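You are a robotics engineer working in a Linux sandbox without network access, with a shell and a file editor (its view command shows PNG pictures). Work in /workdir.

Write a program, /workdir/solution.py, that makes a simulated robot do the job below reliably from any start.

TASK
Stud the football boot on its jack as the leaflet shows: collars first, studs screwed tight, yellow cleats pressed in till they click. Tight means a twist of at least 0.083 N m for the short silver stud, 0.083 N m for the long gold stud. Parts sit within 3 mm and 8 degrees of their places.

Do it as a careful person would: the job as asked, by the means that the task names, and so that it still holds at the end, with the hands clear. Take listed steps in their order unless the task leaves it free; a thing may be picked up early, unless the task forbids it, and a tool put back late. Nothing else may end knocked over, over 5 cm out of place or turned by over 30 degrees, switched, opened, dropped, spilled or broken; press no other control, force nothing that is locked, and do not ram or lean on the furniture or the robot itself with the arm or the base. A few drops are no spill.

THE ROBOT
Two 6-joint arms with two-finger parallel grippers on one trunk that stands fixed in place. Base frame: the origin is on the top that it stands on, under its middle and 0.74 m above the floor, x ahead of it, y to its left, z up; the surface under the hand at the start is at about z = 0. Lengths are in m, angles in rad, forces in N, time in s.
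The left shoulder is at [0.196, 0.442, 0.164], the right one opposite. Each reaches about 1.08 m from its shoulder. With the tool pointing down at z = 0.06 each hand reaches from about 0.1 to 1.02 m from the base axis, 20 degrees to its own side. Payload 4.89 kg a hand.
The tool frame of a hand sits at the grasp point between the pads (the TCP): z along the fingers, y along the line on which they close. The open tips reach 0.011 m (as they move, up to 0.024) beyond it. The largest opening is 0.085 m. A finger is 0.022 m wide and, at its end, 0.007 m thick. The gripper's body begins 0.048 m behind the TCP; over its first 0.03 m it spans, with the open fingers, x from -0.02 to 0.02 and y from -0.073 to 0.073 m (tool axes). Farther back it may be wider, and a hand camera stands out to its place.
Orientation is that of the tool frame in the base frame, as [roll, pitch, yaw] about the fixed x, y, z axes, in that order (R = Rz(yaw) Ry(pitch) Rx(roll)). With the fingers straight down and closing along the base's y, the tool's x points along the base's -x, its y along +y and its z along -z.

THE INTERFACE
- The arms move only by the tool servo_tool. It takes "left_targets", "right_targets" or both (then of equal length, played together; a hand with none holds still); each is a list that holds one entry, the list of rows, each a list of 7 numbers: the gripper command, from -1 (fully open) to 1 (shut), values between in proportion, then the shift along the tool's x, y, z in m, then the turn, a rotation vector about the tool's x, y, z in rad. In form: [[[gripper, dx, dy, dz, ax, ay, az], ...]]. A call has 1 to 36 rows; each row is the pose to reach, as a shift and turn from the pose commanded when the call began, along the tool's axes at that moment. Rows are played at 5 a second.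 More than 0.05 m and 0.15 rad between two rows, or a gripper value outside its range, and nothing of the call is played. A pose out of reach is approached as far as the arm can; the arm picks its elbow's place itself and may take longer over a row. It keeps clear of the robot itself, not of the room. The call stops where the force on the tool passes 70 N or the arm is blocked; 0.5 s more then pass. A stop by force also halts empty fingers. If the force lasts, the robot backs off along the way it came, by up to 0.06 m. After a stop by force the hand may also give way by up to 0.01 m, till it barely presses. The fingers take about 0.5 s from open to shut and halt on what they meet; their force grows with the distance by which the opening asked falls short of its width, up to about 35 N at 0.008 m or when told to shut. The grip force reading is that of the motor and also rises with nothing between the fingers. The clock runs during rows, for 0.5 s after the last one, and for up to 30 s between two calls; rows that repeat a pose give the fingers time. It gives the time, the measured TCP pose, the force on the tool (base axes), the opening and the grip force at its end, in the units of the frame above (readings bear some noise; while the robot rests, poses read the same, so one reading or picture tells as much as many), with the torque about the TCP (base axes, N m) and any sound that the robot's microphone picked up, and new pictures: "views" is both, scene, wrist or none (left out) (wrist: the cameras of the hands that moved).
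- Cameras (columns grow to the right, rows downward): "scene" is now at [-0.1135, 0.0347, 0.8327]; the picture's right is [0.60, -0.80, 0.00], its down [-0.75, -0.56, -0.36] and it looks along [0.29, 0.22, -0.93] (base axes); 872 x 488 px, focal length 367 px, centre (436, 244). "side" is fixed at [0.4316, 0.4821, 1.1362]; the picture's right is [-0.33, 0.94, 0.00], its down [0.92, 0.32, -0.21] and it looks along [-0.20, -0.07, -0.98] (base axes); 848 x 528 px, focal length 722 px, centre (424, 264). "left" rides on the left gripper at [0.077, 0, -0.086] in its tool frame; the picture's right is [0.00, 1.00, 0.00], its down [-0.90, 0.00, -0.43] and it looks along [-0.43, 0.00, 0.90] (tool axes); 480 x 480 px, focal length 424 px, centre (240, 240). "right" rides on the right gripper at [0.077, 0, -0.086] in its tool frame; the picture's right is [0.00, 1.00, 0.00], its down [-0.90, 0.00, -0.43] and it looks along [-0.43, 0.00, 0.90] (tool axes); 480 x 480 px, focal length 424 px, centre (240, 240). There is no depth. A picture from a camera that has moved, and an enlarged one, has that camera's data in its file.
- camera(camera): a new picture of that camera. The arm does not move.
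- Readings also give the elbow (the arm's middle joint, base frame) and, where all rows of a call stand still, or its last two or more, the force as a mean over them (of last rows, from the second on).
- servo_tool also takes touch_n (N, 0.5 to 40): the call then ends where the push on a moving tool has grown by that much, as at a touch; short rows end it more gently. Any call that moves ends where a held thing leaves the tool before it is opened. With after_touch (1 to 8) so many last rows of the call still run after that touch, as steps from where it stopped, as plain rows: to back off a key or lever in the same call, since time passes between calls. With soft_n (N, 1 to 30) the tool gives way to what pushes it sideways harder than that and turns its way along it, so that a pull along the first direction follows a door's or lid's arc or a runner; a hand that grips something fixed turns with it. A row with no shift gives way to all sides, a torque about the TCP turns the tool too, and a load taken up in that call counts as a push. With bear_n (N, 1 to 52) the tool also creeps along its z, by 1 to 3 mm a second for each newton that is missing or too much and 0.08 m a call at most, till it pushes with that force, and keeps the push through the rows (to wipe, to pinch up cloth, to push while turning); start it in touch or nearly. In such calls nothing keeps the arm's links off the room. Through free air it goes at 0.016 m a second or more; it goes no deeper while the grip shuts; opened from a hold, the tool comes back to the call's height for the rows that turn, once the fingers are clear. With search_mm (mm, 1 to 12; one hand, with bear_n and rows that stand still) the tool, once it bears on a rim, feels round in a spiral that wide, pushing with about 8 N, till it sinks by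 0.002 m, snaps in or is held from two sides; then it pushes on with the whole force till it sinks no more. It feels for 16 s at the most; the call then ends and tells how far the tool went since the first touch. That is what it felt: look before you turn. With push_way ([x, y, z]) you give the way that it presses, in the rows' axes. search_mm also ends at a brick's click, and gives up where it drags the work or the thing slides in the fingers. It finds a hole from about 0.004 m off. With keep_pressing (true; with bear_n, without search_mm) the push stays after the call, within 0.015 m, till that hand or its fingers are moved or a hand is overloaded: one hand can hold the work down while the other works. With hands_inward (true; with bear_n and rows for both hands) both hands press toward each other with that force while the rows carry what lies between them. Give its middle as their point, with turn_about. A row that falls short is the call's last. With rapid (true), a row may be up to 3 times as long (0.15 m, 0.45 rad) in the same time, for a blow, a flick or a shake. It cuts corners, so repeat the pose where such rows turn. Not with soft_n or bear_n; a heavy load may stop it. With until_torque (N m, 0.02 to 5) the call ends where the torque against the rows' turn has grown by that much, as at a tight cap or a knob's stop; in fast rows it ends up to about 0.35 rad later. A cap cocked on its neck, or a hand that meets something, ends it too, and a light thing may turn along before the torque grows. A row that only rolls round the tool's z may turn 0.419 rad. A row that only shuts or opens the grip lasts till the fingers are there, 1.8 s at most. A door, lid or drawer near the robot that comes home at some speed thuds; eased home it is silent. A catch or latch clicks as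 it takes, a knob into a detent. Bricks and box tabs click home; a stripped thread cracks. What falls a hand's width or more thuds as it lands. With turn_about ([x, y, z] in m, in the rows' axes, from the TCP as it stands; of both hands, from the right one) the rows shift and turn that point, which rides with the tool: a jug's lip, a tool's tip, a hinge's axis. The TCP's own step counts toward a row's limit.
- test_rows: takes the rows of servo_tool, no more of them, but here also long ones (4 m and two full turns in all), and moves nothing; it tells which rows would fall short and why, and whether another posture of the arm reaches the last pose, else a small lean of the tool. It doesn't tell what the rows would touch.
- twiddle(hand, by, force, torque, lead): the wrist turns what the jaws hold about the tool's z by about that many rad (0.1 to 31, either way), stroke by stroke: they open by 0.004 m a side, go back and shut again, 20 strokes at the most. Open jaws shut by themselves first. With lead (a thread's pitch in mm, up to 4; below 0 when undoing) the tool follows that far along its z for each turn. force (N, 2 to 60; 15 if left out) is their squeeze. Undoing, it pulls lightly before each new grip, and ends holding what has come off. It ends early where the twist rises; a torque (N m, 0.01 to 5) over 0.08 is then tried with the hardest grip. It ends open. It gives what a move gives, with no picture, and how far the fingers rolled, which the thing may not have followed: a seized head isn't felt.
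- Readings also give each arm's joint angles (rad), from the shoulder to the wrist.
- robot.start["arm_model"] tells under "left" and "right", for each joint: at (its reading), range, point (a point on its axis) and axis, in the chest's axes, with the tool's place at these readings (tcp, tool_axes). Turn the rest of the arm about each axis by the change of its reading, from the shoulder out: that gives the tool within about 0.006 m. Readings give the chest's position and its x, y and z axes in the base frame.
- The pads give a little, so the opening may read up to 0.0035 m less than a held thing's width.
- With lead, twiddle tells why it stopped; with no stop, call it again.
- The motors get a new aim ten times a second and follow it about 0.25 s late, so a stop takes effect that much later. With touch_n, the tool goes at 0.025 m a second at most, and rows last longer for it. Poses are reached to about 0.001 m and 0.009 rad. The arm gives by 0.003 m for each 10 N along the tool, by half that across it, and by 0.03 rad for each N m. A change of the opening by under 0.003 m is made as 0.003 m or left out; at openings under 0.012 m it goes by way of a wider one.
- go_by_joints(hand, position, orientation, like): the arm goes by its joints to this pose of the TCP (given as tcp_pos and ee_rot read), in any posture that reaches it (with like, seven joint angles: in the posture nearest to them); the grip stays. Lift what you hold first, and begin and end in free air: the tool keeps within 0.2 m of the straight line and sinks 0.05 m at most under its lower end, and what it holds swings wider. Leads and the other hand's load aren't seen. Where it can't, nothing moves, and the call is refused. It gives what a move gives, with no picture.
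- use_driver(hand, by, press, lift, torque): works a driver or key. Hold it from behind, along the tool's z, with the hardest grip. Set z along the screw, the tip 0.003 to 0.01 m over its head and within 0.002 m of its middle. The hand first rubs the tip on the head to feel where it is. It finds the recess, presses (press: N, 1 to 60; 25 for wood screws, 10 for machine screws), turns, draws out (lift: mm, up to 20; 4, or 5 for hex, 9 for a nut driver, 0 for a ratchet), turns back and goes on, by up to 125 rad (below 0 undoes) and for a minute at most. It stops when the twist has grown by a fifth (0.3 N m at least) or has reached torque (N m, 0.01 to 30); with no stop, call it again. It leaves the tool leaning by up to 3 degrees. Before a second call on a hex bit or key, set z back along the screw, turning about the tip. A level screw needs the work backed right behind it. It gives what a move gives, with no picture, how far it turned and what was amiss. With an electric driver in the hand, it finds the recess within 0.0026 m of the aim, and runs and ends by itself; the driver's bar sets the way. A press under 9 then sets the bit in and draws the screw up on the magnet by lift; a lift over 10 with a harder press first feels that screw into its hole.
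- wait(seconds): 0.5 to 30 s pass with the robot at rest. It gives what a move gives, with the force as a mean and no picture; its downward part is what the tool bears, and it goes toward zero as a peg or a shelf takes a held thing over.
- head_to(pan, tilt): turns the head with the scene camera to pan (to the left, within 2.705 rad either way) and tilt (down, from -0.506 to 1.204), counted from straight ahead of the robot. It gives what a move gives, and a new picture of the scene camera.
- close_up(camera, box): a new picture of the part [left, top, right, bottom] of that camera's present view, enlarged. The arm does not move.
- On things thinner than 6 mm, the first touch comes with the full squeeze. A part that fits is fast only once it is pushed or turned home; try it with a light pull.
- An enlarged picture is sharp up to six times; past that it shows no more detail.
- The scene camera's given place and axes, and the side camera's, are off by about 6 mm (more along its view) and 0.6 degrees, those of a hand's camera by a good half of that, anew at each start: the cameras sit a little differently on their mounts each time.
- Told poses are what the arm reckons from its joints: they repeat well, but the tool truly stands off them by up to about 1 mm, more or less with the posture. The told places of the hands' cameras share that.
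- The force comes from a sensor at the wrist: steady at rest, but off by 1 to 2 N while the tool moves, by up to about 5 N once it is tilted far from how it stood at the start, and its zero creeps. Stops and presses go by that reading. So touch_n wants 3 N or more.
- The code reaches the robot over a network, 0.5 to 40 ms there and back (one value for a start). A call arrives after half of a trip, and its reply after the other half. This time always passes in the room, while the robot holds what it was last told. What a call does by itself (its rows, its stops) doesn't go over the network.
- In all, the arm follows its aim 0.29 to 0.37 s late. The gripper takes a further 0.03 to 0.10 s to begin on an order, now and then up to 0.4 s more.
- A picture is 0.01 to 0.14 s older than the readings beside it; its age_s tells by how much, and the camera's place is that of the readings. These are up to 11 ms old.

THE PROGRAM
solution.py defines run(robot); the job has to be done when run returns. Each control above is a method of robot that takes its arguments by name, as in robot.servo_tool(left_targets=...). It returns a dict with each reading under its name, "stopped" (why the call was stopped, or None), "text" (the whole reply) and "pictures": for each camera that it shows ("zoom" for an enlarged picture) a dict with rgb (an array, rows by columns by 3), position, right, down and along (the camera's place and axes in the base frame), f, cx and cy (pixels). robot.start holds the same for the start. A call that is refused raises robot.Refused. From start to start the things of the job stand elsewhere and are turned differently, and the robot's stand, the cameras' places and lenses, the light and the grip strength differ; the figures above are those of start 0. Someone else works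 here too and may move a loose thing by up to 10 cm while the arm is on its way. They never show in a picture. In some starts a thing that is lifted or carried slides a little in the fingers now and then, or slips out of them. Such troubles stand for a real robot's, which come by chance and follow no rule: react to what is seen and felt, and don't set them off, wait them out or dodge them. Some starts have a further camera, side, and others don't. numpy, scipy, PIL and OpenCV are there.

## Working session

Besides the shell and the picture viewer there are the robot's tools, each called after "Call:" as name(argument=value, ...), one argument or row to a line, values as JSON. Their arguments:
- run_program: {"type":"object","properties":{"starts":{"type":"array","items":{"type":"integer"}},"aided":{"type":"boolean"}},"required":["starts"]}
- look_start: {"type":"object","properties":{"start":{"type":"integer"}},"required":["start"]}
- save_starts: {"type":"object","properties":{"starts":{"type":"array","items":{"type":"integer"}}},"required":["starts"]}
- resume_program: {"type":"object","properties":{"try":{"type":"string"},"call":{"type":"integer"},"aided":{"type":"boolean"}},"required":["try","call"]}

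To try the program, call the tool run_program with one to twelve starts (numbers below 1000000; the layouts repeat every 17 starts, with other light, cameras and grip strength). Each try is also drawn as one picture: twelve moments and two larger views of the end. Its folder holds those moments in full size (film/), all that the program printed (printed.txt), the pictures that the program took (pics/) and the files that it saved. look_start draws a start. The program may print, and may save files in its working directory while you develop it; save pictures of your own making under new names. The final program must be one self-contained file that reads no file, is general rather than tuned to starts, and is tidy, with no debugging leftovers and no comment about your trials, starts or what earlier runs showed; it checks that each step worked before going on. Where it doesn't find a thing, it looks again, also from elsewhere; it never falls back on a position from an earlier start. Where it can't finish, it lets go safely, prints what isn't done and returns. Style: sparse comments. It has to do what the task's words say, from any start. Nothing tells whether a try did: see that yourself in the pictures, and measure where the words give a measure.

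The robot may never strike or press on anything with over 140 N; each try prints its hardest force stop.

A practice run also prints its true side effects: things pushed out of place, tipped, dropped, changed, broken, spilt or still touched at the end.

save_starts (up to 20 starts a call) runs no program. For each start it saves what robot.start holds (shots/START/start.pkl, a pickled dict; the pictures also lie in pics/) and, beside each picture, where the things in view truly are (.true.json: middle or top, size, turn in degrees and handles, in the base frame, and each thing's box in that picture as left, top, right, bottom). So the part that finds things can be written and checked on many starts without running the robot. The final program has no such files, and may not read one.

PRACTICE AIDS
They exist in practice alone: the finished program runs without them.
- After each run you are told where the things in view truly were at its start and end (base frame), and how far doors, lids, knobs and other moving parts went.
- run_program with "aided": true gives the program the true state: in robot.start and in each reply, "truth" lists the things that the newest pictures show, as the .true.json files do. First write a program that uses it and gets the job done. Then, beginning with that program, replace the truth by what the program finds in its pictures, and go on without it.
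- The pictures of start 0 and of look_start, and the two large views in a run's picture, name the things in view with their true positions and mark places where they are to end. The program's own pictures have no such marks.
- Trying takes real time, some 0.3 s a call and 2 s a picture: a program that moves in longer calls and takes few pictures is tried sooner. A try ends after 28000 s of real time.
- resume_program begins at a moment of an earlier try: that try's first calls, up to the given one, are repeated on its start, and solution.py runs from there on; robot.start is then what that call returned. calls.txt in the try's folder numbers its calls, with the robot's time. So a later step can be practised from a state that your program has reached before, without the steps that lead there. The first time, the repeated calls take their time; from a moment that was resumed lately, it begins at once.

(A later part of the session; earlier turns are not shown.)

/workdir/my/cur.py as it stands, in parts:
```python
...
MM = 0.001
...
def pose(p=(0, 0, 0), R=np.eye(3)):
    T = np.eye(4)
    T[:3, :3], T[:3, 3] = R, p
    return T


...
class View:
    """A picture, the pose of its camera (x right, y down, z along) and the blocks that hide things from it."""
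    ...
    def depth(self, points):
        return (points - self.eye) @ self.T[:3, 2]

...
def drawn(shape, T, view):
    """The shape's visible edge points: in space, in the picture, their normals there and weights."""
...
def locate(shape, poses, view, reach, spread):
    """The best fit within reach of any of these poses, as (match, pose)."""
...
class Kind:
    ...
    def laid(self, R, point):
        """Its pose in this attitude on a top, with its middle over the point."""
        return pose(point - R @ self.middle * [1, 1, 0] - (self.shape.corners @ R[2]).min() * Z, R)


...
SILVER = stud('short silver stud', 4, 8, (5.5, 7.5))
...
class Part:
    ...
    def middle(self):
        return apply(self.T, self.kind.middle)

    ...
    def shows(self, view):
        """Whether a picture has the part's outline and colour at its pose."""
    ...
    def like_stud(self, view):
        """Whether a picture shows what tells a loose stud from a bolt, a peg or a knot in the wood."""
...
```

```bash
cd /workdir && rm -rf lib_bak_038 && cp -r lib lib_bak_038 && python3 fin.py /workdir/solution.py && python3 -c "import solution" && grep -n "print(\|open(\|truth\|note\|DEV\|pickle\|traceback\|time\.\|save(" solution.py; grep -n "#" solution.py | cut -c1-140; cat lib/g_survey.py
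```

```text
1965 lines
unused local edges eye
unused global _
unused global _
unused global _
unused global _
undefined set()
1916:        """After a trouble: notes what was tried and what was lost, and frees the empty hands."""
1956:                print('Held up:', fault)
1960:        print('Not done: ' + ', '.join(undone) if undone else 'The boot is studded.')
22:# A picture that shows nothing usable ends in one of the numerical errors.
26:# ---------------------------------------------------------------- geometry
83:# -------------------------------------------------------------- kinematics
141:# ---------------------------------------------------------------- pictures
221:# ------------------------------------------------------------------ shapes
393:# ------------------------------------------------------------------- parts
394:# Each part's frame has z up as it sits on the boot, and its origin on the face it sits on.
512:# --------------------------------------------------------------- obstacles
628:# Link, place along it and radius: seven balls for the wrist, nine for the arm and two for the shoulder.
715:# ---------------------------------------------------------------- fixtures
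716:# Sizes in mm, in each fixture's own frame, which lies on the bench.
725:# Sections of the boot from toe to heel: y, the sole's two edges, the lowest point.
766:# ------------------------------------------------------------------- hands
948:# ------------------------------------------------------------------ survey
1095:# ------------------------------------------------------------------- bench
1238:# ------------------------------------------------------------------ grasps
1321:# ------------------------------------------------------ moving and looking
1472:# ---------------------------------------------------------------- carrying
1673:# --------------------------------------------------------------- fastening
1816:# ----------------------------------------------------------------- the job


# ------------------------------------------------------------------ survey

def ground(x_range, y_range, step, z=0.0):
    x, y = np.meshgrid(np.arange(*x_range, step), np.arange(*y_range, step), indexing='ij')
    return np.float32(np.dstack([x, y, np.full(x.shape, z)]))


def visible(view, grid, screens=(), stride=5):
    """Which points of a grid the view shows, judged coarsely and with a margin round the robot."""
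    coarse = grid[::stride, ::stride]
    seen = ndimage.binary_erosion(view.sees(coarse.reshape(-1, 3), 3).reshape(coarse.shape[:2]), border_value=1)
    seen[seen] = view.sees(coarse[seen], 3, screens)
    nearest = [np.minimum((np.arange(n) + stride // 2) // stride, m - 1) for n, m in zip(grid.shape, seen.shape)]
    return seen[np.ix_(*nearest)]


def mosaic(views, grid, measure, screens=()):
    """A measure of the pictures laid on a grid, as a mean over the views that show each point."""
    total, count = 0, 0
    for view in views:
        seen = visible(view, grid, screens)[..., None]
        total, count = total + measure(sample(view.rgb, view.project(grid))) * seen, count + seen
    return total / np.float32(np.maximum(count, 1))


def edge_ways(rgb):
    """Edges as complex numbers: twice their angle, and a strength of 0 to 1."""
    du, dv = gradients(rgb)
    doubled = ((dv + 1j * du) ** 2).sum(-1, keepdims=True)
    return doubled / (abs(doubled) + 0.02 * np.sqrt(abs(doubled)) + 1e-9)


def find_fixture(views, rim, details):
    """The pose of a fixture from the rim of its top face, and how well that shows."""
    step = 2 * MM
    grid = ground(*BENCH, step, rim.points[0, 2])
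    field = fft.fft2(ndimage.gaussian_filter(mosaic(views, grid, edge_ways)[..., 0], 1.3))
    found = []
    for yaw in np.arange(0, 360, 3) * DEG:
        R, template = turn(yaw * Z), np.zeros(field.shape, np.complex64)
        np.add.at(template, tuple(np.rint(rim.points @ R.T / step).astype(int).T[:2]),
                  -(rim.tangents @ R.T @ [1, 1j, 0]) ** 2)
        score = fft.ifft2(field * fft.fft2(template).conj()).real
        found.append((score.max(), pose(grid.reshape(-1, 3)[score.argmax()] * [1, 1, 0], R)))
    starts, fits = [], []
    for _, T in sorted(found, key=lambda f: -f[0]):
        if len(starts) < 5 and all(d > 0.02 or a > 0.3 for d, a in (gap(T, P) for P in starts)):
            starts.append(T)
            near = [v for v in views if v.sees(apply(T, rim.points[::10])).mean() > 0.6]
            sights = [(shape, view) for view in near for shape in (rim, details)]
            T = refine(sights[::2], T, [5 * MM, 5 * MM, 0, 0, 0, 0.05], reaches=(4, 3))
            T = refine(sights, T, [3 * MM, 3 * MM, 0, 0, 0, 0.02], reaches=(3, 2))
            T = refine(sights[1::2], T, [MM, MM, 0, 0, 0, 0.005], reaches=(2, 2))
            fits.append((np.mean([match(shape, T, view) for shape, view in sights] or 0), T))
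    return max(fits, key=lambda fit: fit[0])


def relief(view, others):
    """Points on the edges in a picture, placed in space by two neighbouring views."""
    def detail(v):
        grey = tones(v.rgb, 0.8)[..., 0]
        return grey - cv2.GaussianBlur(grey, (0, 0), 2.4)

    def patch(image):
        return cv2.GaussianBlur(image, (0, 0), 2.0)[v, u]

    mine, theirs = detail(view), [detail(other) for other in others]
    v, u = np.nonzero((abs(mine) > 0.025) & (np.indices(mine.shape).sum(0) % 2 == 0))
    corners, top, energy = np.float32([[0, 0], [479, 0], [0, 479], [479, 479]]), view.eye[2], patch(mine * mine)
    levels = top - 1 / np.linspace(1 / (top + 0.03), 1 / (top - 0.3), 80)
    cost = np.zeros((len(levels), len(u)), np.float32)
    for (k, z), (other, image) in itertools.product(enumerate(levels), zip(others, theirs)):
        H = cv2.getPerspectiveTransform(corners, np.float32(other.project(view.on_level(corners, z))))
        warped = cv2.warpPerspective(image, H, mine.shape, flags=cv2.INTER_LINEAR | cv2.WARP_INVERSE_MAP)
        cost[k] += patch((mine - warped) ** 2) / (energy + patch(warped * warped) + 1e-5) / len(others)
    k = cost[1:-1].argmin(0) + 1
    low, best, high = (cost[k + d, np.arange(len(k))] for d in (-1, 0, 1))
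    rival = np.where(abs(np.arange(len(levels))[:, None] - k) > 3, cost, 9).min(0)
    k = k + np.clip(0.5 * (low - high) / np.maximum(low + high - 2 * best, 1e-6), -0.5, 0.5)
    points = view.on_level(np.c_[u, v], np.interp(k, np.arange(len(levels)), levels)[:, None])
    points = points[(best < 0.15) & (rival > 2 * best + 0.08)]
    return points[view.sees(points)]


def clumps(points, cell, least):
    """Groups of points that hang together."""
    if len(points) < least:
        return []
    index = np.int32((points - points.min(0)) / cell)
    count = np.zeros(index.max(0) + 1, int)
    np.add.at(count, tuple(index.T), 1)
    labels = ndimage.label(count >= 3, np.ones((3, 3, 3)))[0][tuple(index.T)]
    return [points[labels == k] for k in np.flatnonzero(np.bincount(labels) >= least) if k]


def leaflet_block(points):
    """The tent whose front face runs through most of these points."""
    trios = points[np.random.default_rng(0).integers(len(points), size=(150, 3))]
    normals = unit(np.cross(trios[:, 1] - trios[:, 0], trios[:, 2] - trios[:, 0]) + 1e-12)
    face = points[max((abs((points - a) @ n) < 3 * MM for a, n in zip(trios[:, 0], normals)), key=np.sum)]
    middle = face.mean(0)
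    normal = np.linalg.eigh(np.cov(face.T))[1][:, 0]
    normal *= np.sign(normal[2])
    if not 0.15 < normal[2] < 0.6:
        return None
    T = pose(middle * [1, 1, 0], turn(np.arctan2(normal[1], normal[0]) * Z))
    face = apply(inverse(T), points[abs((points - middle) @ normal) < 6 * MM])
    slope, top = normal[2] / norm(normal[:2]), max(LEAFLET_HEIGHT, np.quantile(face[:, 2], 0.99))
    ridge = slope * (middle[2] - top)
    section = [(slope * middle[2], 0), (ridge, top), (min(slope * middle[2] - LEAFLET_DEPTH, ridge), 0)]
    return Block([(x, y, z) for x, z in section for y in np.quantile(face[:, 1], (0.002, 0.998))], T, 3 * MM)


def other_things(clouds, known):
    """Blocks for whatever else stands on the bench and for the wall, and low skirts that may take in a part."""
    def outside(points, blocks):
        return points[np.min([b.distance(points) for b in blocks], 0) > 0.012]

    clouds = [outside(cloud[cloud[:, 2] > 0.012], known) for cloud in clouds]
    tall = [c for c in clumps(np.vstack([cloud[cloud[:, 2] > 0.05] for cloud in clouds]), 0.025, 200)
            if np.ptp(c[:, :2], axis=0).max() > 0.1]
    tents = [tent for tent in map(leaflet_block, tall) if tent]
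    wall = max([tent.high[0] for tent in tents] or [BENCH[0][1]]) / MM
    tents.append(Block(box((wall, wall + 300), (-1500, 1500), (0, 1500))))
    clouds = [outside(cloud, tents) for cloud in clouds]
    agreed = [cloud[cKDTree(np.vstack(clouds[:i] + clouds[i + 1:])).query(cloud)[0] < 4 * MM]
              for i, cloud in enumerate(clouds)]
    things = [c for c in clumps(np.vstack(agreed), 0.012, 25) if np.quantile(c[:, 2], 0.7) > 0.019
              and (np.ptp(c[:, :2], axis=0).max() > 0.035 or c[:, 2].max() > 0.045)]
    cores = [c[c[:, 2] > 0.025] for c in things]
    return tents + [Heap(c, 5 * MM) for c in cores if len(c) > 8], [Heap(c, 2 * MM) for c in things]


def fence(y, side):
    """A block for what may stand beyond the part of the bench that was surveyed."""
    return Block([(x, y + far, z) for x, z in ((0.13, 0), (0.25, 0.28), (1, 0.28), (1, 0)) for far in (0, side)])


def part_signs(rgb):
    """How much each place looks like a small bright-edged, a yellow or a red thing."""
    du, dv = gradients(rgb)
    a, b, c = (cv2.GaussianBlur((p * q).sum(-1), (0, 0), 4.5) for p, q in ((du, du), (du, dv), (dv, dv)))
    _, red, yellow = tones(rgb, 3.0).transpose(2, 0, 1)
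    red, yellow = (image - cv2.blur(image, (61, 61)) for image in (red, yellow))
    return np.dstack([np.sqrt(abs((a + c) / 2 - np.hypot((a - c) / 2, b))), yellow - red.clip(0), red])
```

Call:
run_program(
  starts=[100,101,102,103,104,105],
)

```text
start 100: the program ran to its end; ended at 2356 s after 1584 calls; force stops 0; side effects: none; picture: runs/039_start100/film.png
truly, at the start (base frame, m): red stud collar middle [0.352, 0.293, 0.012], turned -84.0 degrees; red stud collar middle [0.335, 0.34, 0.02], turned -90.0 degrees; red stud collar middle [0.348, 0.39, 0.016], turned -89.0 degrees; red stud collar middle [0.395, 0.29, 0.02], turned -90.0 degrees; red stud collar middle [0.379, 0.352, 0.012], turned -96.0 degrees; red stud collar middle [0.395, 0.39, 0.02], turned -90.0 degrees; short silver stud middle [0.263, -0.178, 0.006], turned 78.0 degrees; short silver stud middle [0.239, 0.079, 0.006], turned 27.0 degrees; short silver stud middle [0.568, -0.262, 0.006], turned 133.0 degrees; short silver stud middle [0.612, -0.046, 0.006], turned 16.0 degrees; long gold stud middle [0.269, -0.051, 0.006], turned -85.0 degrees; long gold stud middle [0.407, -0.251, 0.006], turned -91.0 degrees; yellow cleat middle [0.634, -0.088, 0.004], turned -47.0 degrees; yellow cleat middle [0.524, -0.058, 0.004], turned 148.0 degrees; leaflet middle [0.597, 0.225, 0.133], turned -88.0 degrees; small brush wheel middle [0.395, -0.355, 0.017], turned -90.0 degrees
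truly, at the end (base frame, m): red stud collar middle [0.428, 0.024, 0.122], turned -13.0 degrees; red stud collar middle [0.379, 0.075, 0.122], turned -55.0 degrees; red stud collar middle [0.431, 0.074, 0.122], turned 0.0 degrees; red stud collar middle [0.422, 0.185, 0.122], turned -57.0 degrees; red stud collar middle [0.385, 0.024, 0.122], turned -155.0 degrees; red stud collar middle [0.388, 0.184, 0.122], turned -128.0 degrees; short silver stud middle [0.386, 0.024, 0.125], turned 141.0 degrees; short silver stud middle [0.431, 0.074, 0.125], turned 90.0 degrees; short silver stud middle [0.429, 0.024, 0.125], turned 5.0 degrees; short silver stud middle [0.379, 0.074, 0.125], turned -66.0 degrees; long gold stud middle [0.388, 0.184, 0.128], turned 21.0 degrees; long gold stud middle [0.422, 0.184, 0.128], turned 21.0 degrees; yellow cleat middle [0.406, 0.049, 0.121], turned -90.0 degrees; yellow cleat middle [0.409, -0.006, 0.121], turned 88.0 degrees
Held up: a yellow cleat is not where it should be
The boot is studded.

start 101: the program ran to its end; ended at 2091 s after 1315 calls; force stops 0; side effects: none; picture: runs/039_start101/film.png
truly, at the start (base frame, m): red stud collar middle [0.335, 0.44, 0.02], turned -90.0 degrees; red stud collar middle [0.335, 0.49, 0.02], turned -90.0 degrees; red stud collar middle [0.351, 0.527, 0.012], turned -88.0 degrees; red stud collar middle [0.395, 0.441, 0.02], turned -86.0 degrees; red stud collar middle [0.376, 0.487, 0.012], turned -116.0 degrees; red stud collar middle [0.395, 0.54, 0.02], turned -90.0 degrees; short silver stud middle [0.429, -0.095, 0.006], turned 116.0 degrees; short silver stud middle [0.228, -0.001, 0.006], turned 82.0 degrees; short silver stud middle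 [0.303, -0.113, 0.006], turned 37.0 degrees; short silver stud middle [0.319, 0.213, 0.006], turned 54.0 degrees; long gold stud middle [0.183, -0.053, 0.006], turned -178.0 degrees; long gold stud middle [0.22, 0.052, 0.006], turned -54.0 degrees; yellow cleat middle [0.442, 0.126, 0.004], turned 60.0 degrees; yellow cleat middle [0.49, 0.2, 0.004], turned -166.0 degrees; leaflet middle [0.639, 0.25, 0.133], turned -90.0 degrees
truly, at the end (base frame, m): red stud collar middle [0.379, 0.224, 0.122], turned -11.0 degrees; red stud collar middle [0.431, 0.224, 0.122], turned -53.0 degrees; red stud collar middle [0.385, 0.174, 0.122], turned 24.0 degrees; red stud collar middle [0.388, 0.334, 0.122], turned -143.0 degrees; red stud collar middle [0.428, 0.174, 0.122], turned 132.0 degrees; red stud collar middle [0.422, 0.334, 0.122], turned -101.0 degrees; short silver stud middle [0.429, 0.174, 0.125], turned 141.0 degrees; short silver stud middle [0.431, 0.224, 0.125], turned 99.0 degrees; short silver stud middle [0.386, 0.174, 0.125], turned 171.0 degrees; short silver stud middle [0.379, 0.224, 0.125], turned 94.0 degrees; long gold stud middle [0.388, 0.334, 0.128], turned 142.0 degrees; long gold stud middle [0.422, 0.334, 0.128], turned 143.0 degrees; yellow cleat middle [0.409, 0.144, 0.121], turned -90.0 degrees; yellow cleat middle [0.406, 0.199, 0.121], turned -90.0 degrees
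Held up: the fingers missed a short silver stud
Held up: the fingers missed a short silver stud
The boot is studded.

start 102: the program ran to its end; ended at 2447 s after 1531 calls; force stops 0; side effects: none; picture: runs/039_start102/film.png
truly, at the start (base frame, m): red stud collar middle [0.286, 0.404, 0.016], turned -81.0 degrees; red stud collar middle [0.306, 0.453, 0.012], turned -93.0 degrees; red stud collar middle [0.285, 0.49, 0.02], turned -90.0 degrees; red stud collar middle [0.345, 0.39, 0.02], turned -90.0 degrees; red stud collar middle [0.345, 0.44, 0.02], turned -90.0 degrees; red stud collar middle [0.345, 0.49, 0.02], turned -90.0 degrees; short silver stud middle [0.235, 0.091, 0.006], turned 105.0 degrees; short silver stud middle [0.136, -0.002, 0.006], turned -148.0 degrees; short silver stud middle [0.468, -0.047, 0.006], turned 132.0 degrees; short silver stud middle [0.461, 0.07, 0.006], turned -128.0 degrees; long gold stud middle [0.184, -0.067, 0.006], turned 13.0 degrees; long gold stud middle [0.269, 0.183, 0.006], turned -58.0 degrees; yellow cleat middle [0.304, 0.138, 0.004], turned -119.0 degrees; yellow cleat middle [0.418, 0.098, 0.004], turned -178.0 degrees; leaflet middle [0.589, 0.199, 0.133], turned -90.0 degrees; small brush wheel middle [0.345, -0.255, 0.017], turned -90.0 degrees
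truly, at the end (base frame, m): red stud collar middle [0.336, 0.124, 0.122], turned -87.0 degrees; red stud collar middle [0.378, 0.124, 0.122], turned 124.0 degrees; red stud collar middle [0.381, 0.174, 0.122], turned -11.0 degrees; red stud collar middle [0.371, 0.284, 0.122], turned -144.0 degrees; red stud collar middle [0.329, 0.174, 0.122], turned -52.0 degrees; red stud collar middle [0.338, 0.284, 0.122], turned -146.0 degrees; short silver stud middle [0.336, 0.124, 0.125], turned -84.0 degrees; short silver stud middle [0.381, 0.174, 0.125], turned 48.0 degrees; short silver stud middle [0.329, 0.174, 0.125], turned 50.0 degrees; short silver stud middle [0.379, 0.124, 0.125], turned 19.0 degrees; long gold stud middle [0.338, 0.284, 0.128], turned 78.0 degrees; long gold stud middle [0.372, 0.284, 0.128], turned 76.0 degrees; yellow cleat middle [0.359, 0.094, 0.121], turned -90.0 degrees; yellow cleat middle [0.356, 0.149, 0.121], turned -90.0 degrees
The boot is studded.

start 103: the program ran to its end; ended at 2329 s after 1532 calls; force stops 0; side effects: none; picture: runs/039_start103/film.png
truly, at the start (base frame, m): red stud collar middle [0.335, 0.44, 0.02], turned -90.0 degrees; red stud collar middle [0.344, 0.475, 0.012], turned -87.0 degrees; red stud collar middle [0.335, 0.54, 0.02], turned -90.0 degrees; red stud collar middle [0.395, 0.44, 0.02], turned -90.0 degrees; red stud collar middle [0.395, 0.49, 0.02], turned -90.0 degrees; red stud collar middle [0.378, 0.538, 0.012], turned -100.0 degrees; short silver stud middle [0.249, 0.316, 0.006], turned 136.0 degrees; short silver stud middle [0.197, 0.023, 0.006], turned 56.0 degrees; short silver stud middle [0.456, -0.128, 0.006], turned -2.0 degrees; short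 silver stud middle [0.16, -0.037, 0.006], turned -94.0 degrees; long gold stud middle [0.272, 0.266, 0.006], turned 172.0 degrees; long gold stud middle [0.209, 0.162, 0.006], turned 48.0 degrees; yellow cleat middle [0.498, 0.207, 0.004], turned -109.0 degrees; yellow cleat middle [0.376, 0.135, 0.004], turned 146.0 degrees; leaflet middle [0.635, 0.234, 0.133], turned -90.0 degrees; small brush wheel middle [0.395, -0.205, 0.017], turned -90.0 degrees
truly, at the end (base frame, m): red stud collar middle [0.431, 0.224, 0.122], turned -68.0 degrees; red stud collar middle [0.429, 0.174, 0.122], turned -144.0 degrees; red stud collar middle [0.379, 0.224, 0.122], turned 169.0 degrees; red stud collar middle [0.422, 0.333, 0.122], turned -70.0 degrees; red stud collar middle [0.389, 0.334, 0.122], turned -56.0 degrees; red stud collar middle [0.386, 0.174, 0.122], turned 170.0 degrees; short silver stud middle [0.429, 0.174, 0.125], turned 96.0 degrees; short silver stud middle [0.386, 0.174, 0.125], turned -41.0 degrees; short silver stud middle [0.379, 0.224, 0.125], turned -10.0 degrees; short silver stud middle [0.431, 0.224, 0.125], turned -144.0 degrees; long gold stud middle [0.422, 0.334, 0.128], turned 22.0 degrees; long gold stud middle [0.388, 0.334, 0.128], turned 141.0 degrees; yellow cleat middle [0.406, 0.199, 0.121], turned 90.0 degrees; yellow cleat middle [0.409, 0.144, 0.121], turned -90.0 degrees
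The boot is studded.

start 104: the program ran to its end; ended at 3299 s after 1776 calls; force stops 0; side effects: none; picture: runs/039_start104/film.png
truly, at the start (base frame, m): red stud collar middle [0.285, 0.44, 0.02], turned -90.0 degrees; red stud collar middle [0.298, 0.496, 0.016], turned -93.0 degrees; red stud collar middle [0.304, 0.542, 0.012], turned -92.0 degrees; red stud collar middle [0.345, 0.44, 0.02], turned -90.0 degrees; red stud collar middle [0.346, 0.489, 0.02], turned -83.0 degrees; red stud collar middle [0.342, 0.525, 0.016], turned -95.0 degrees; short silver stud middle [0.2, 0.079, 0.006], turned 95.0 degrees; short silver stud middle [0.206, 0.228, 0.006], turned -37.0 degrees; short silver stud middle [0.088, 0.008, 0.006], turned 117.0 degrees; short silver stud middle [0.22, 0.015, 0.006], turned 134.0 degrees; long gold stud middle [0.326, 0.132, 0.006], turned 68.0 degrees; long gold stud middle [0.399, -0.113, 0.006], turned -61.0 degrees; yellow cleat middle [0.464, -0.086, 0.004], turned -174.0 degrees; yellow cleat middle [0.415, 0.178, 0.004], turned 32.0 degrees; leaflet middle [0.591, 0.242, 0.133], turned -89.0 degrees; small brush wheel middle [0.345, -0.205, 0.017], turned -90.0 degrees
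truly, at the end (base frame, m): red stud collar middle [0.381, 0.224, 0.122], turned -6.0 degrees; red stud collar middle [0.329, 0.224, 0.122], turned -48.0 degrees; red stud collar middle [0.379, 0.174, 0.122], turned 163.0 degrees; red stud collar middle [0.372, 0.334, 0.122], turned -142.0 degrees; red stud collar middle [0.339, 0.334, 0.122], turned -33.0 degrees; red stud collar middle [0.335, 0.174, 0.122], turned -94.0 degrees; short silver stud middle [0.329, 0.224, 0.125], turned -25.0 degrees; short silver stud middle [0.206, 0.228, 0.006], turned -37.0 degrees; short silver stud middle [0.381, 0.224, 0.125], turned -135.0 degrees; short silver stud middle [0.336, 0.174, 0.125], turned -129.0 degrees; long gold stud middle [0.372, 0.334, 0.128], turned -99.0 degrees; long gold stud middle [0.338, 0.334, 0.128], turned 109.0 degrees; yellow cleat middle [0.359, 0.144, 0.121], turned -90.0 degrees; yellow cleat middle [0.356, 0.199, 0.121], turned -90.0 degrees
Not done: 1 of 4 short silver studs

start 105: the program ran to its end; ended at 2163 s after 1325 calls; force stops 0; side effects: none; picture: runs/039_start105/film.png
truly, at the start (base frame, m): red stud collar middle [0.285, 0.19, 0.02], turned -90.0 degrees; red stud collar middle [0.284, 0.241, 0.02], turned -86.0 degrees; red stud collar middle [0.285, 0.29, 0.02], turned -90.0 degrees; red stud collar middle [0.328, 0.186, 0.012], turned -87.0 degrees; red stud collar middle [0.326, 0.234, 0.012], turned -81.0 degrees; red stud collar middle [0.342, 0.277, 0.016], turned -83.0 degrees; short silver stud middle [0.102, -0.193, 0.006], turned -121.0 degrees; short silver stud middle [0.534, -0.278, 0.006], turned -20.0 degrees; short silver stud middle [0.188, -0.171, 0.006],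 turned -130.0 degrees; short silver stud middle [0.23, 0.014, 0.006], turned -121.0 degrees; long gold stud middle [0.347, -0.381, 0.006], turned 13.0 degrees; long gold stud middle [0.273, -0.044, 0.006], turned -86.0 degrees; yellow cleat middle [0.25, -0.135, 0.004], turned -47.0 degrees; yellow cleat middle [0.436, -0.045, 0.004], turned -164.0 degrees; leaflet middle [0.588, 0.019, 0.133], turned -88.0 degrees; small brush wheel middle [0.345, -0.455, 0.017], turned -90.0 degrees
truly, at the end (base frame, m): red stud collar middle [0.338, 0.084, 0.122], turned -98.0 degrees; red stud collar middle [0.372, 0.084, 0.122], turned -144.0 degrees; red stud collar middle [0.381, -0.026, 0.122], turned 7.0 degrees; red stud collar middle [0.378, -0.076, 0.122], turned 134.0 degrees; red stud collar middle [0.329, -0.026, 0.122], turned -17.0 degrees; red stud collar middle [0.335, -0.076, 0.122], turned -72.0 degrees; short silver stud middle [0.381, -0.026, 0.125], turned -58.0 degrees; short silver stud middle [0.329, -0.026, 0.125], turned -72.0 degrees; short silver stud middle [0.378, -0.076, 0.125], turned 127.0 degrees; short silver stud middle [0.335, -0.076, 0.125], turned 95.0 degrees; long gold stud middle [0.372, 0.084, 0.128], turned -42.0 degrees; long gold stud middle [0.338, 0.084, 0.128], turned -40.0 degrees; yellow cleat middle [0.356, -0.051, 0.121], turned -90.0 degrees; yellow cleat middle [0.359, -0.106, 0.121], turned -90.0 degrees
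Held up: a short silver stud is not where it should be
The boot is studded.
```

```bash
cd /workdir && ls runs/039_start104 | head; ls runs/039_start104/pics | wc -l; ls runs/039_start104/pics | head -8; head -c 700 runs/039_start104/pics/$(ls runs/039_start104/pics | grep json | sed -n 30p); echo; sed -n 60,64p runs/039_start104/calls.txt | cut -c1-200
```

```text
calls.txt
film
film.png
pics
printed.txt
solution.py
838
000_left.json
000_left.png
000_right.json
000_right.png
000_scene.json
000_scene.png
000_side.json
000_side.png
{"position": [0.331, -0.3597, 0.5809], "right": [0.0028, 1.0, 0.002], "down": [0.9492, -0.0033, 0.3146], "along": [0.3146, 0.0009, -0.9492], "f": 423.8, "cx": 240.0, "cy": 240.0, "age_s": 0.035}
60 63.2 s servo_tool
61 63.2 s camera
62 79.6 s servo_tool
63 79.7 s close_up
64 82.7 s servo_tool
```

View /workdir/runs/039_start104/film.png

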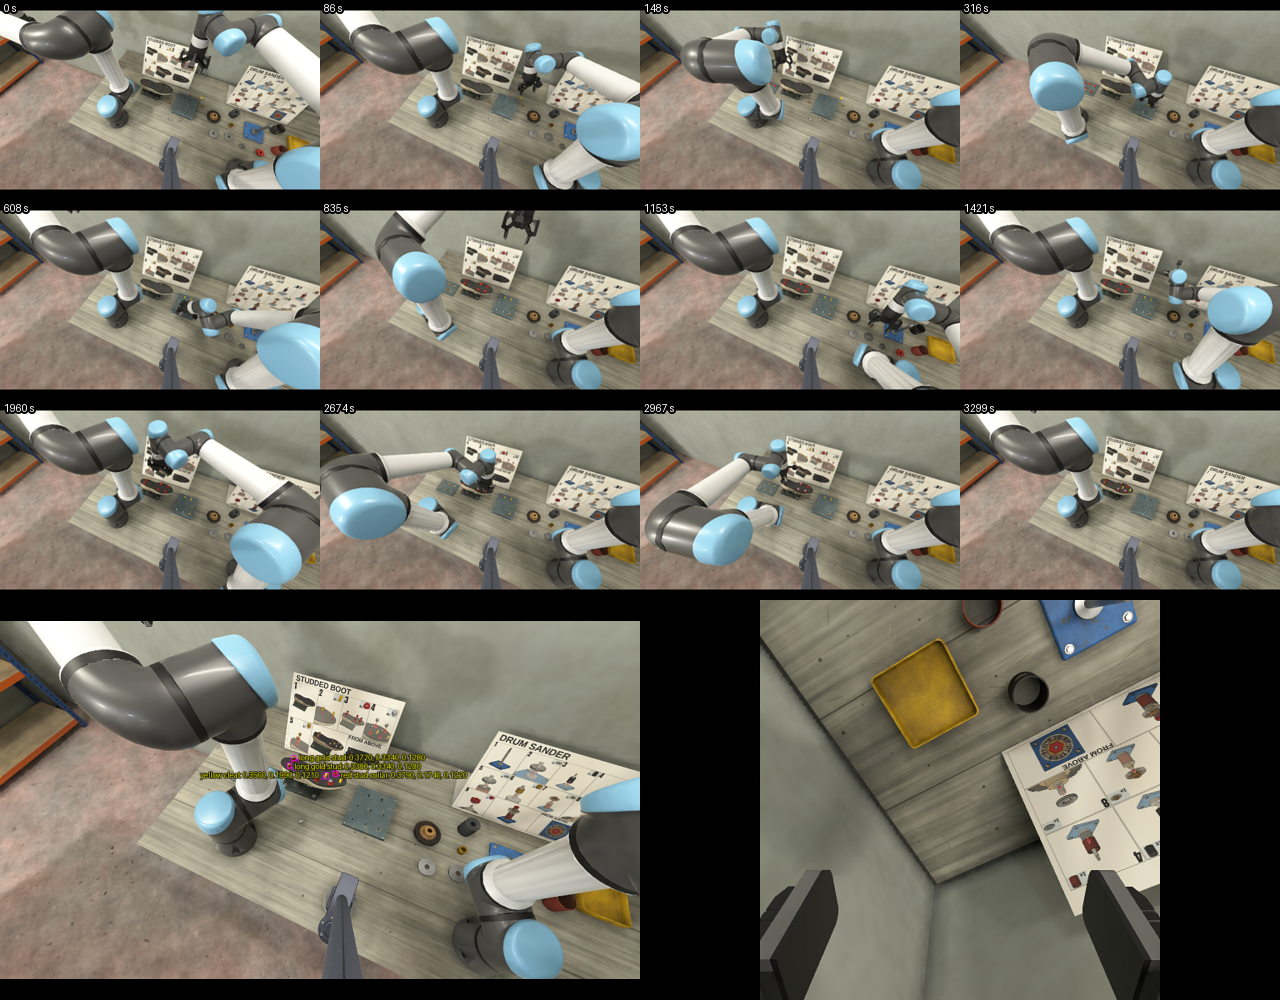

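```bash
cd /workdir && cat > rp.py <<'E'
# views from a run's own pictures folder
from off import *
import glob,json
def views(run):
    out=[]
    for f in sorted(glob.glob(f'/workdir/runs/{run}/pics/*.json')):
        if '.true' in f: continue
        j=json.load(open(f))
        if 'position' not in j: continue
        out.append((f.split('/')[-1][:-5],f[:-5]+'.png',j))
    return out
def load(png,j):
    R=np.c_[j['right'],j['down'],j['along']]; u,_,vt=np.linalg.svd(R)
    return View(np.ascontiguousarray(cv2.imread(png)[...,::-1]),pose(j['position'],u@vt),j['f'],(j['cx']-.5,j['cy']-.5))
def near(run,P,zoom=True,border=60):
    for n,png,j in views(run):
        if (j['f']>600)==zoom and 'side' not in n and 'scene' not in n:
            R=np.c_[j['right'],j['down'],j['along']]; l=(np.array(P)-j['position'])@R
            uv=np.array([j['cx'],j['cy']])+j['f']*l[:2]/l[2]
            if l[2]>0 and (uv>border).all() and (uv<480-border).all(): yield n,load(png,j),uv
E
cat > dg.py <<'E'
from rp import *
P=np.array([.206,.228,.0065]); ims=[]
for n,v,uv in near('039_start104',P):
    part=Part(SILVER,locate(SILVER.shape,[SILVER.laid(R,P*[1,1,0]) for R in SILVER.rests],v,.011,SILVER.spread)[1])
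    print(n,uv.round(),part.shows(v),part.like_stud(v),np.round(getattr(part,'stat',0),2),(part.middle()/MM).round(1),part.T[:3,2].round(2))
    im=v.rgb.copy()
    for q in drawn(SILVER.shape,part.T,v)[1][::3]: cv2.circle(im,tuple(np.rint(q).astype(int)),0,(255,0,0),-1)
    ims.append(im[...,::-1])
if ims: cv2.imwrite('my/a.png',np.hstack(ims[:3]))
print(len(list(near('039_start104',P,False,10))),'wide')
E
python3 dg.py
```

```text
108_zoom [222. 244.] True False [0.6  0.14 0.   0.08 0.  ] [203.3 234.6  11. ] [-0.  0.  1.]
1831_zoom [169. 366.] False False [0.4  0.08 0.02 0.07 0.07] [214.5 238.2  11. ] [-0. -0.  1.]
553_zoom [196. 272.] True False [ 0.61  0.15  0.    0.08 -0.  ] [203.5 234.6  11. ] [-0.  0.  1.]
587_zoom [420. 247.] True True [0.63 0.22 0.   0.08 0.  ] [204.4 229.    6.5] [-0.8  0.6  0. ]
29 wide
```

View /workdir/my/a.png

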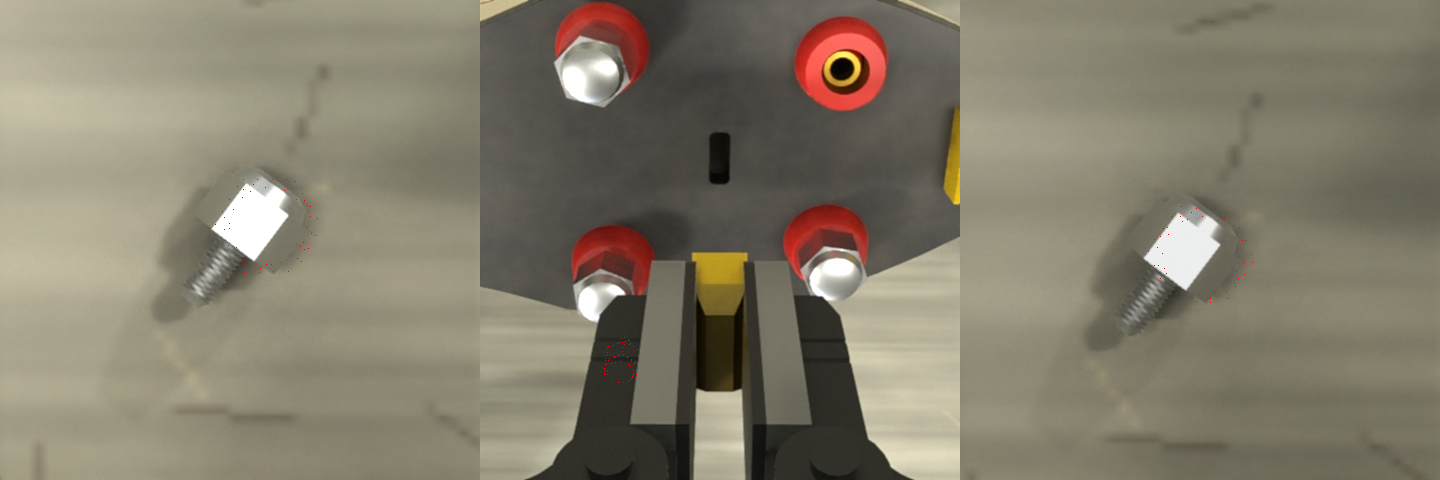

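```bash
cd /workdir && cat > dg.py <<'E'
from rp import *
P=np.array([.206,.228,.0065]); ims=[]
for n,v,uv in near('039_start104',P):
  for d in ((0,0,0),(3,3,0),(-3,2,0)):
    part=Part(SILVER,locate(SILVER.shape,[SILVER.laid(R,P*[1,1,0]+np.array(d)*MM) for R in SILVER.rests if abs(R[2,2])<.5],v,.011,SILVER.spread)[1])
    print(n,uv.round(),part.shows(v),part.like_stud(v),np.round(getattr(part,'stat',0),2),(part.middle()/MM).round(1),part.T[:3,2].round(2))
print()
P=np.array([.441,.231,.017]); ims=[]
for n,v,uv in near('039_start101',P):
    print(n,uv.round(),round(v.depth(P),2),round(v.f)); 
    if int(n.split('_')[0])<420 and len(ims)<8: ims.append(cv2.putText(cv2.resize(v.rgb[...,::-1],(320,320)),n,(5,20),0,.7,(0,0,255),2))
ims+=[np.zeros_like(ims[0])]*(8-len(ims))
cv2.imwrite('my/a.png',np.vstack([np.hstack(ims[:4]),np.hstack(ims[4:8])]))
E
python3 dg.py | head -40
```

```text
108_zoom [222. 244.] True True [0.56 0.18 0.   0.08 0.  ] [205.7 229.9   6.5] [-0.8  0.6  0. ]
108_zoom [222. 244.] True True [0.56 0.18 0.   0.08 0.  ] [205.9 230.3   6.5] [-0.85  0.53  0.  ]
108_zoom [222. 244.] True True [0.56 0.18 0.   0.08 0.  ] [205.9 230.3   6.5] [-0.85  0.53  0.  ]
1831_zoom [169. 366.] False False [0.47 0.12 0.02 0.08 0.07] [212.8 239.6   6.5] [-0.14 -0.99  0.  ]
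1831_zoom [169. 366.] False False [0.47 0.12 0.02 0.08 0.07] [212.9 239.6   6.5] [-0.14 -0.99  0.  ]
1831_zoom [169. 366.] False False [0.47 0.12 0.02 0.08 0.07] [212.9 239.6   6.5] [-0.14 -0.99  0.  ]
553_zoom [196. 272.] True True [ 0.54  0.18 -0.    0.07 -0.  ] [205.8 229.7   6.5] [-0.8  0.6  0. ]
553_zoom [196. 272.] True True [ 0.54  0.18 -0.    0.07 -0.  ] [205.8 229.7   6.5] [-0.8  0.6  0. ]
553_zoom [196. 272.] True True [ 0.54  0.18 -0.    0.07 -0.  ] [205.8 229.7   6.5] [-0.8  0.6  0. ]
587_zoom [420. 247.] True True [0.64 0.21 0.   0.08 0.  ] [204.6 229.3   6.5] [-0.84  0.54  0.  ]
587_zoom [420. 247.] True True [0.63 0.21 0.   0.08 0.  ] [204.6 229.3   6.5] [-0.84  0.54  0.  ]
587_zoom [420. 247.] True True [0.63 0.21 0.   0.08 0.  ] [204.7 229.3   6.5] [-0.84  0.54  0.  ]

009_zoom [285. 327.] 0.58 1197
408_zoom [77. 66.] 0.29 848
425_zoom [230.  85.] 0.29 858
432_zoom [210.  92.] 0.28 1403
461_zoom [ 66. 129.] 0.29 827
530_zoom [288. 230.] 0.32 858
```

View /workdir/my/a.png

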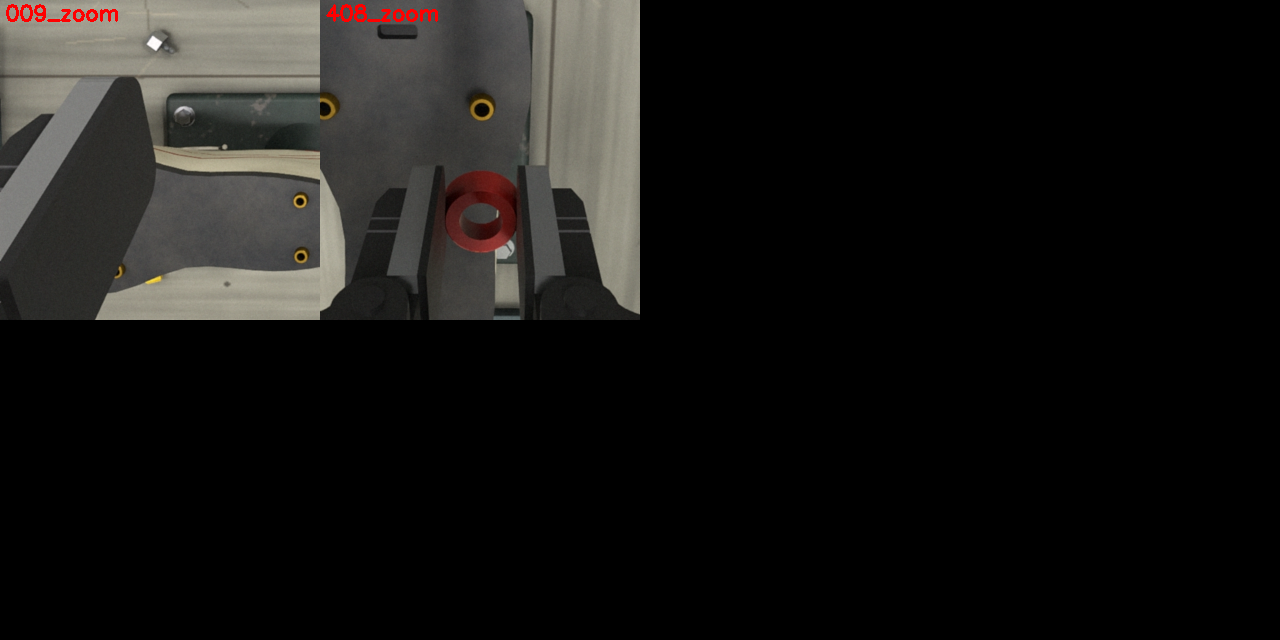

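```bash
cd /workdir && cat > dg.py <<'E'
from rp import *
ims=[]
for P in ((.429,-.095,.006),(.228,-.001,.006),(.303,-.113,.006),(.319,.213,.006)):
    L=[(n,v,uv) for n,v,uv in near('039_start101',P,border=130) if int(n.split('_')[0])<420]
    print(P,[n[:3] for n,_,_ in L])
    if len(L)>3:
        for n,v,uv in L[:8]:
            P=np.array(P); part=Part(SILVER,locate(SILVER.shape,[SILVER.laid(R,P*[1,1,0]) for R in SILVER.rests],v,.011,SILVER.spread)[1])
            print(n,uv.round(),part.shows(v),part.like_stud(v),np.round(getattr(part,'stat',0),2),(part.middle()/MM).round(1),part.T[:3,2].round(2))
            ims.append(cv2.putText(cv2.resize(v.rgb[...,::-1],(320,320)),n,(5,20),0,.7,(0,0,255),2))
ims=ims[:8]; ims+=[np.zeros((320,320,3),np.uint8)]*(8-len(ims))
cv2.imwrite('my/a.png',np.vstack([np.hstack(ims[:4]),np.hstack(ims[4:8])]))
E
python3 dg.py | head -40
```

```text
(0.429, -0.095, 0.006) ['041', '080', '119', '131', '139', '259', '335']
041_zoom [251. 341.] True False [ 0.57  0.15 -0.01  0.01 -0.01] [426.7 -91.3   6.5] [-0.  1.  0.]
080_zoom [250. 241.] True True [ 0.61  0.2  -0.01  0.02  0.  ] [428.1 -94.3   6.5] [ 0.43 -0.9   0.  ]
119_zoom [329. 254.] True False [ 0.65  0.15 -0.    0.04  0.02] [ 428.3 -102.3    6.5] [-0.46  0.89  0.  ]
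131_zoom [258. 238.] True True [0.71 0.33 0.   0.05 0.  ] [426.8 -96.6   6.5] [ 0.44 -0.9   0.  ]
139_zoom [257. 237.] True True [0.61 0.17 0.01 0.02 0.  ] [426.  -84.7   6.5] [-0.83 -0.56  0.  ]
259_zoom [316. 258.] False False [ 0.49  0.07 -0.02  0.03  0.01] [ 429.  -117.1   11. ] [ 0.  0. -1.]
335_zoom [267. 308.] True True [ 0.72  0.28 -0.01  0.03  0.  ] [425.1 -83.4   6.5] [-0.82 -0.57  0.  ]
(0.228, -0.001, 0.006) ['094', '153', '268']
(0.303, -0.113, 0.006) ['078', '143', '150']
(0.319, 0.213, 0.006) ['088', '234']
```

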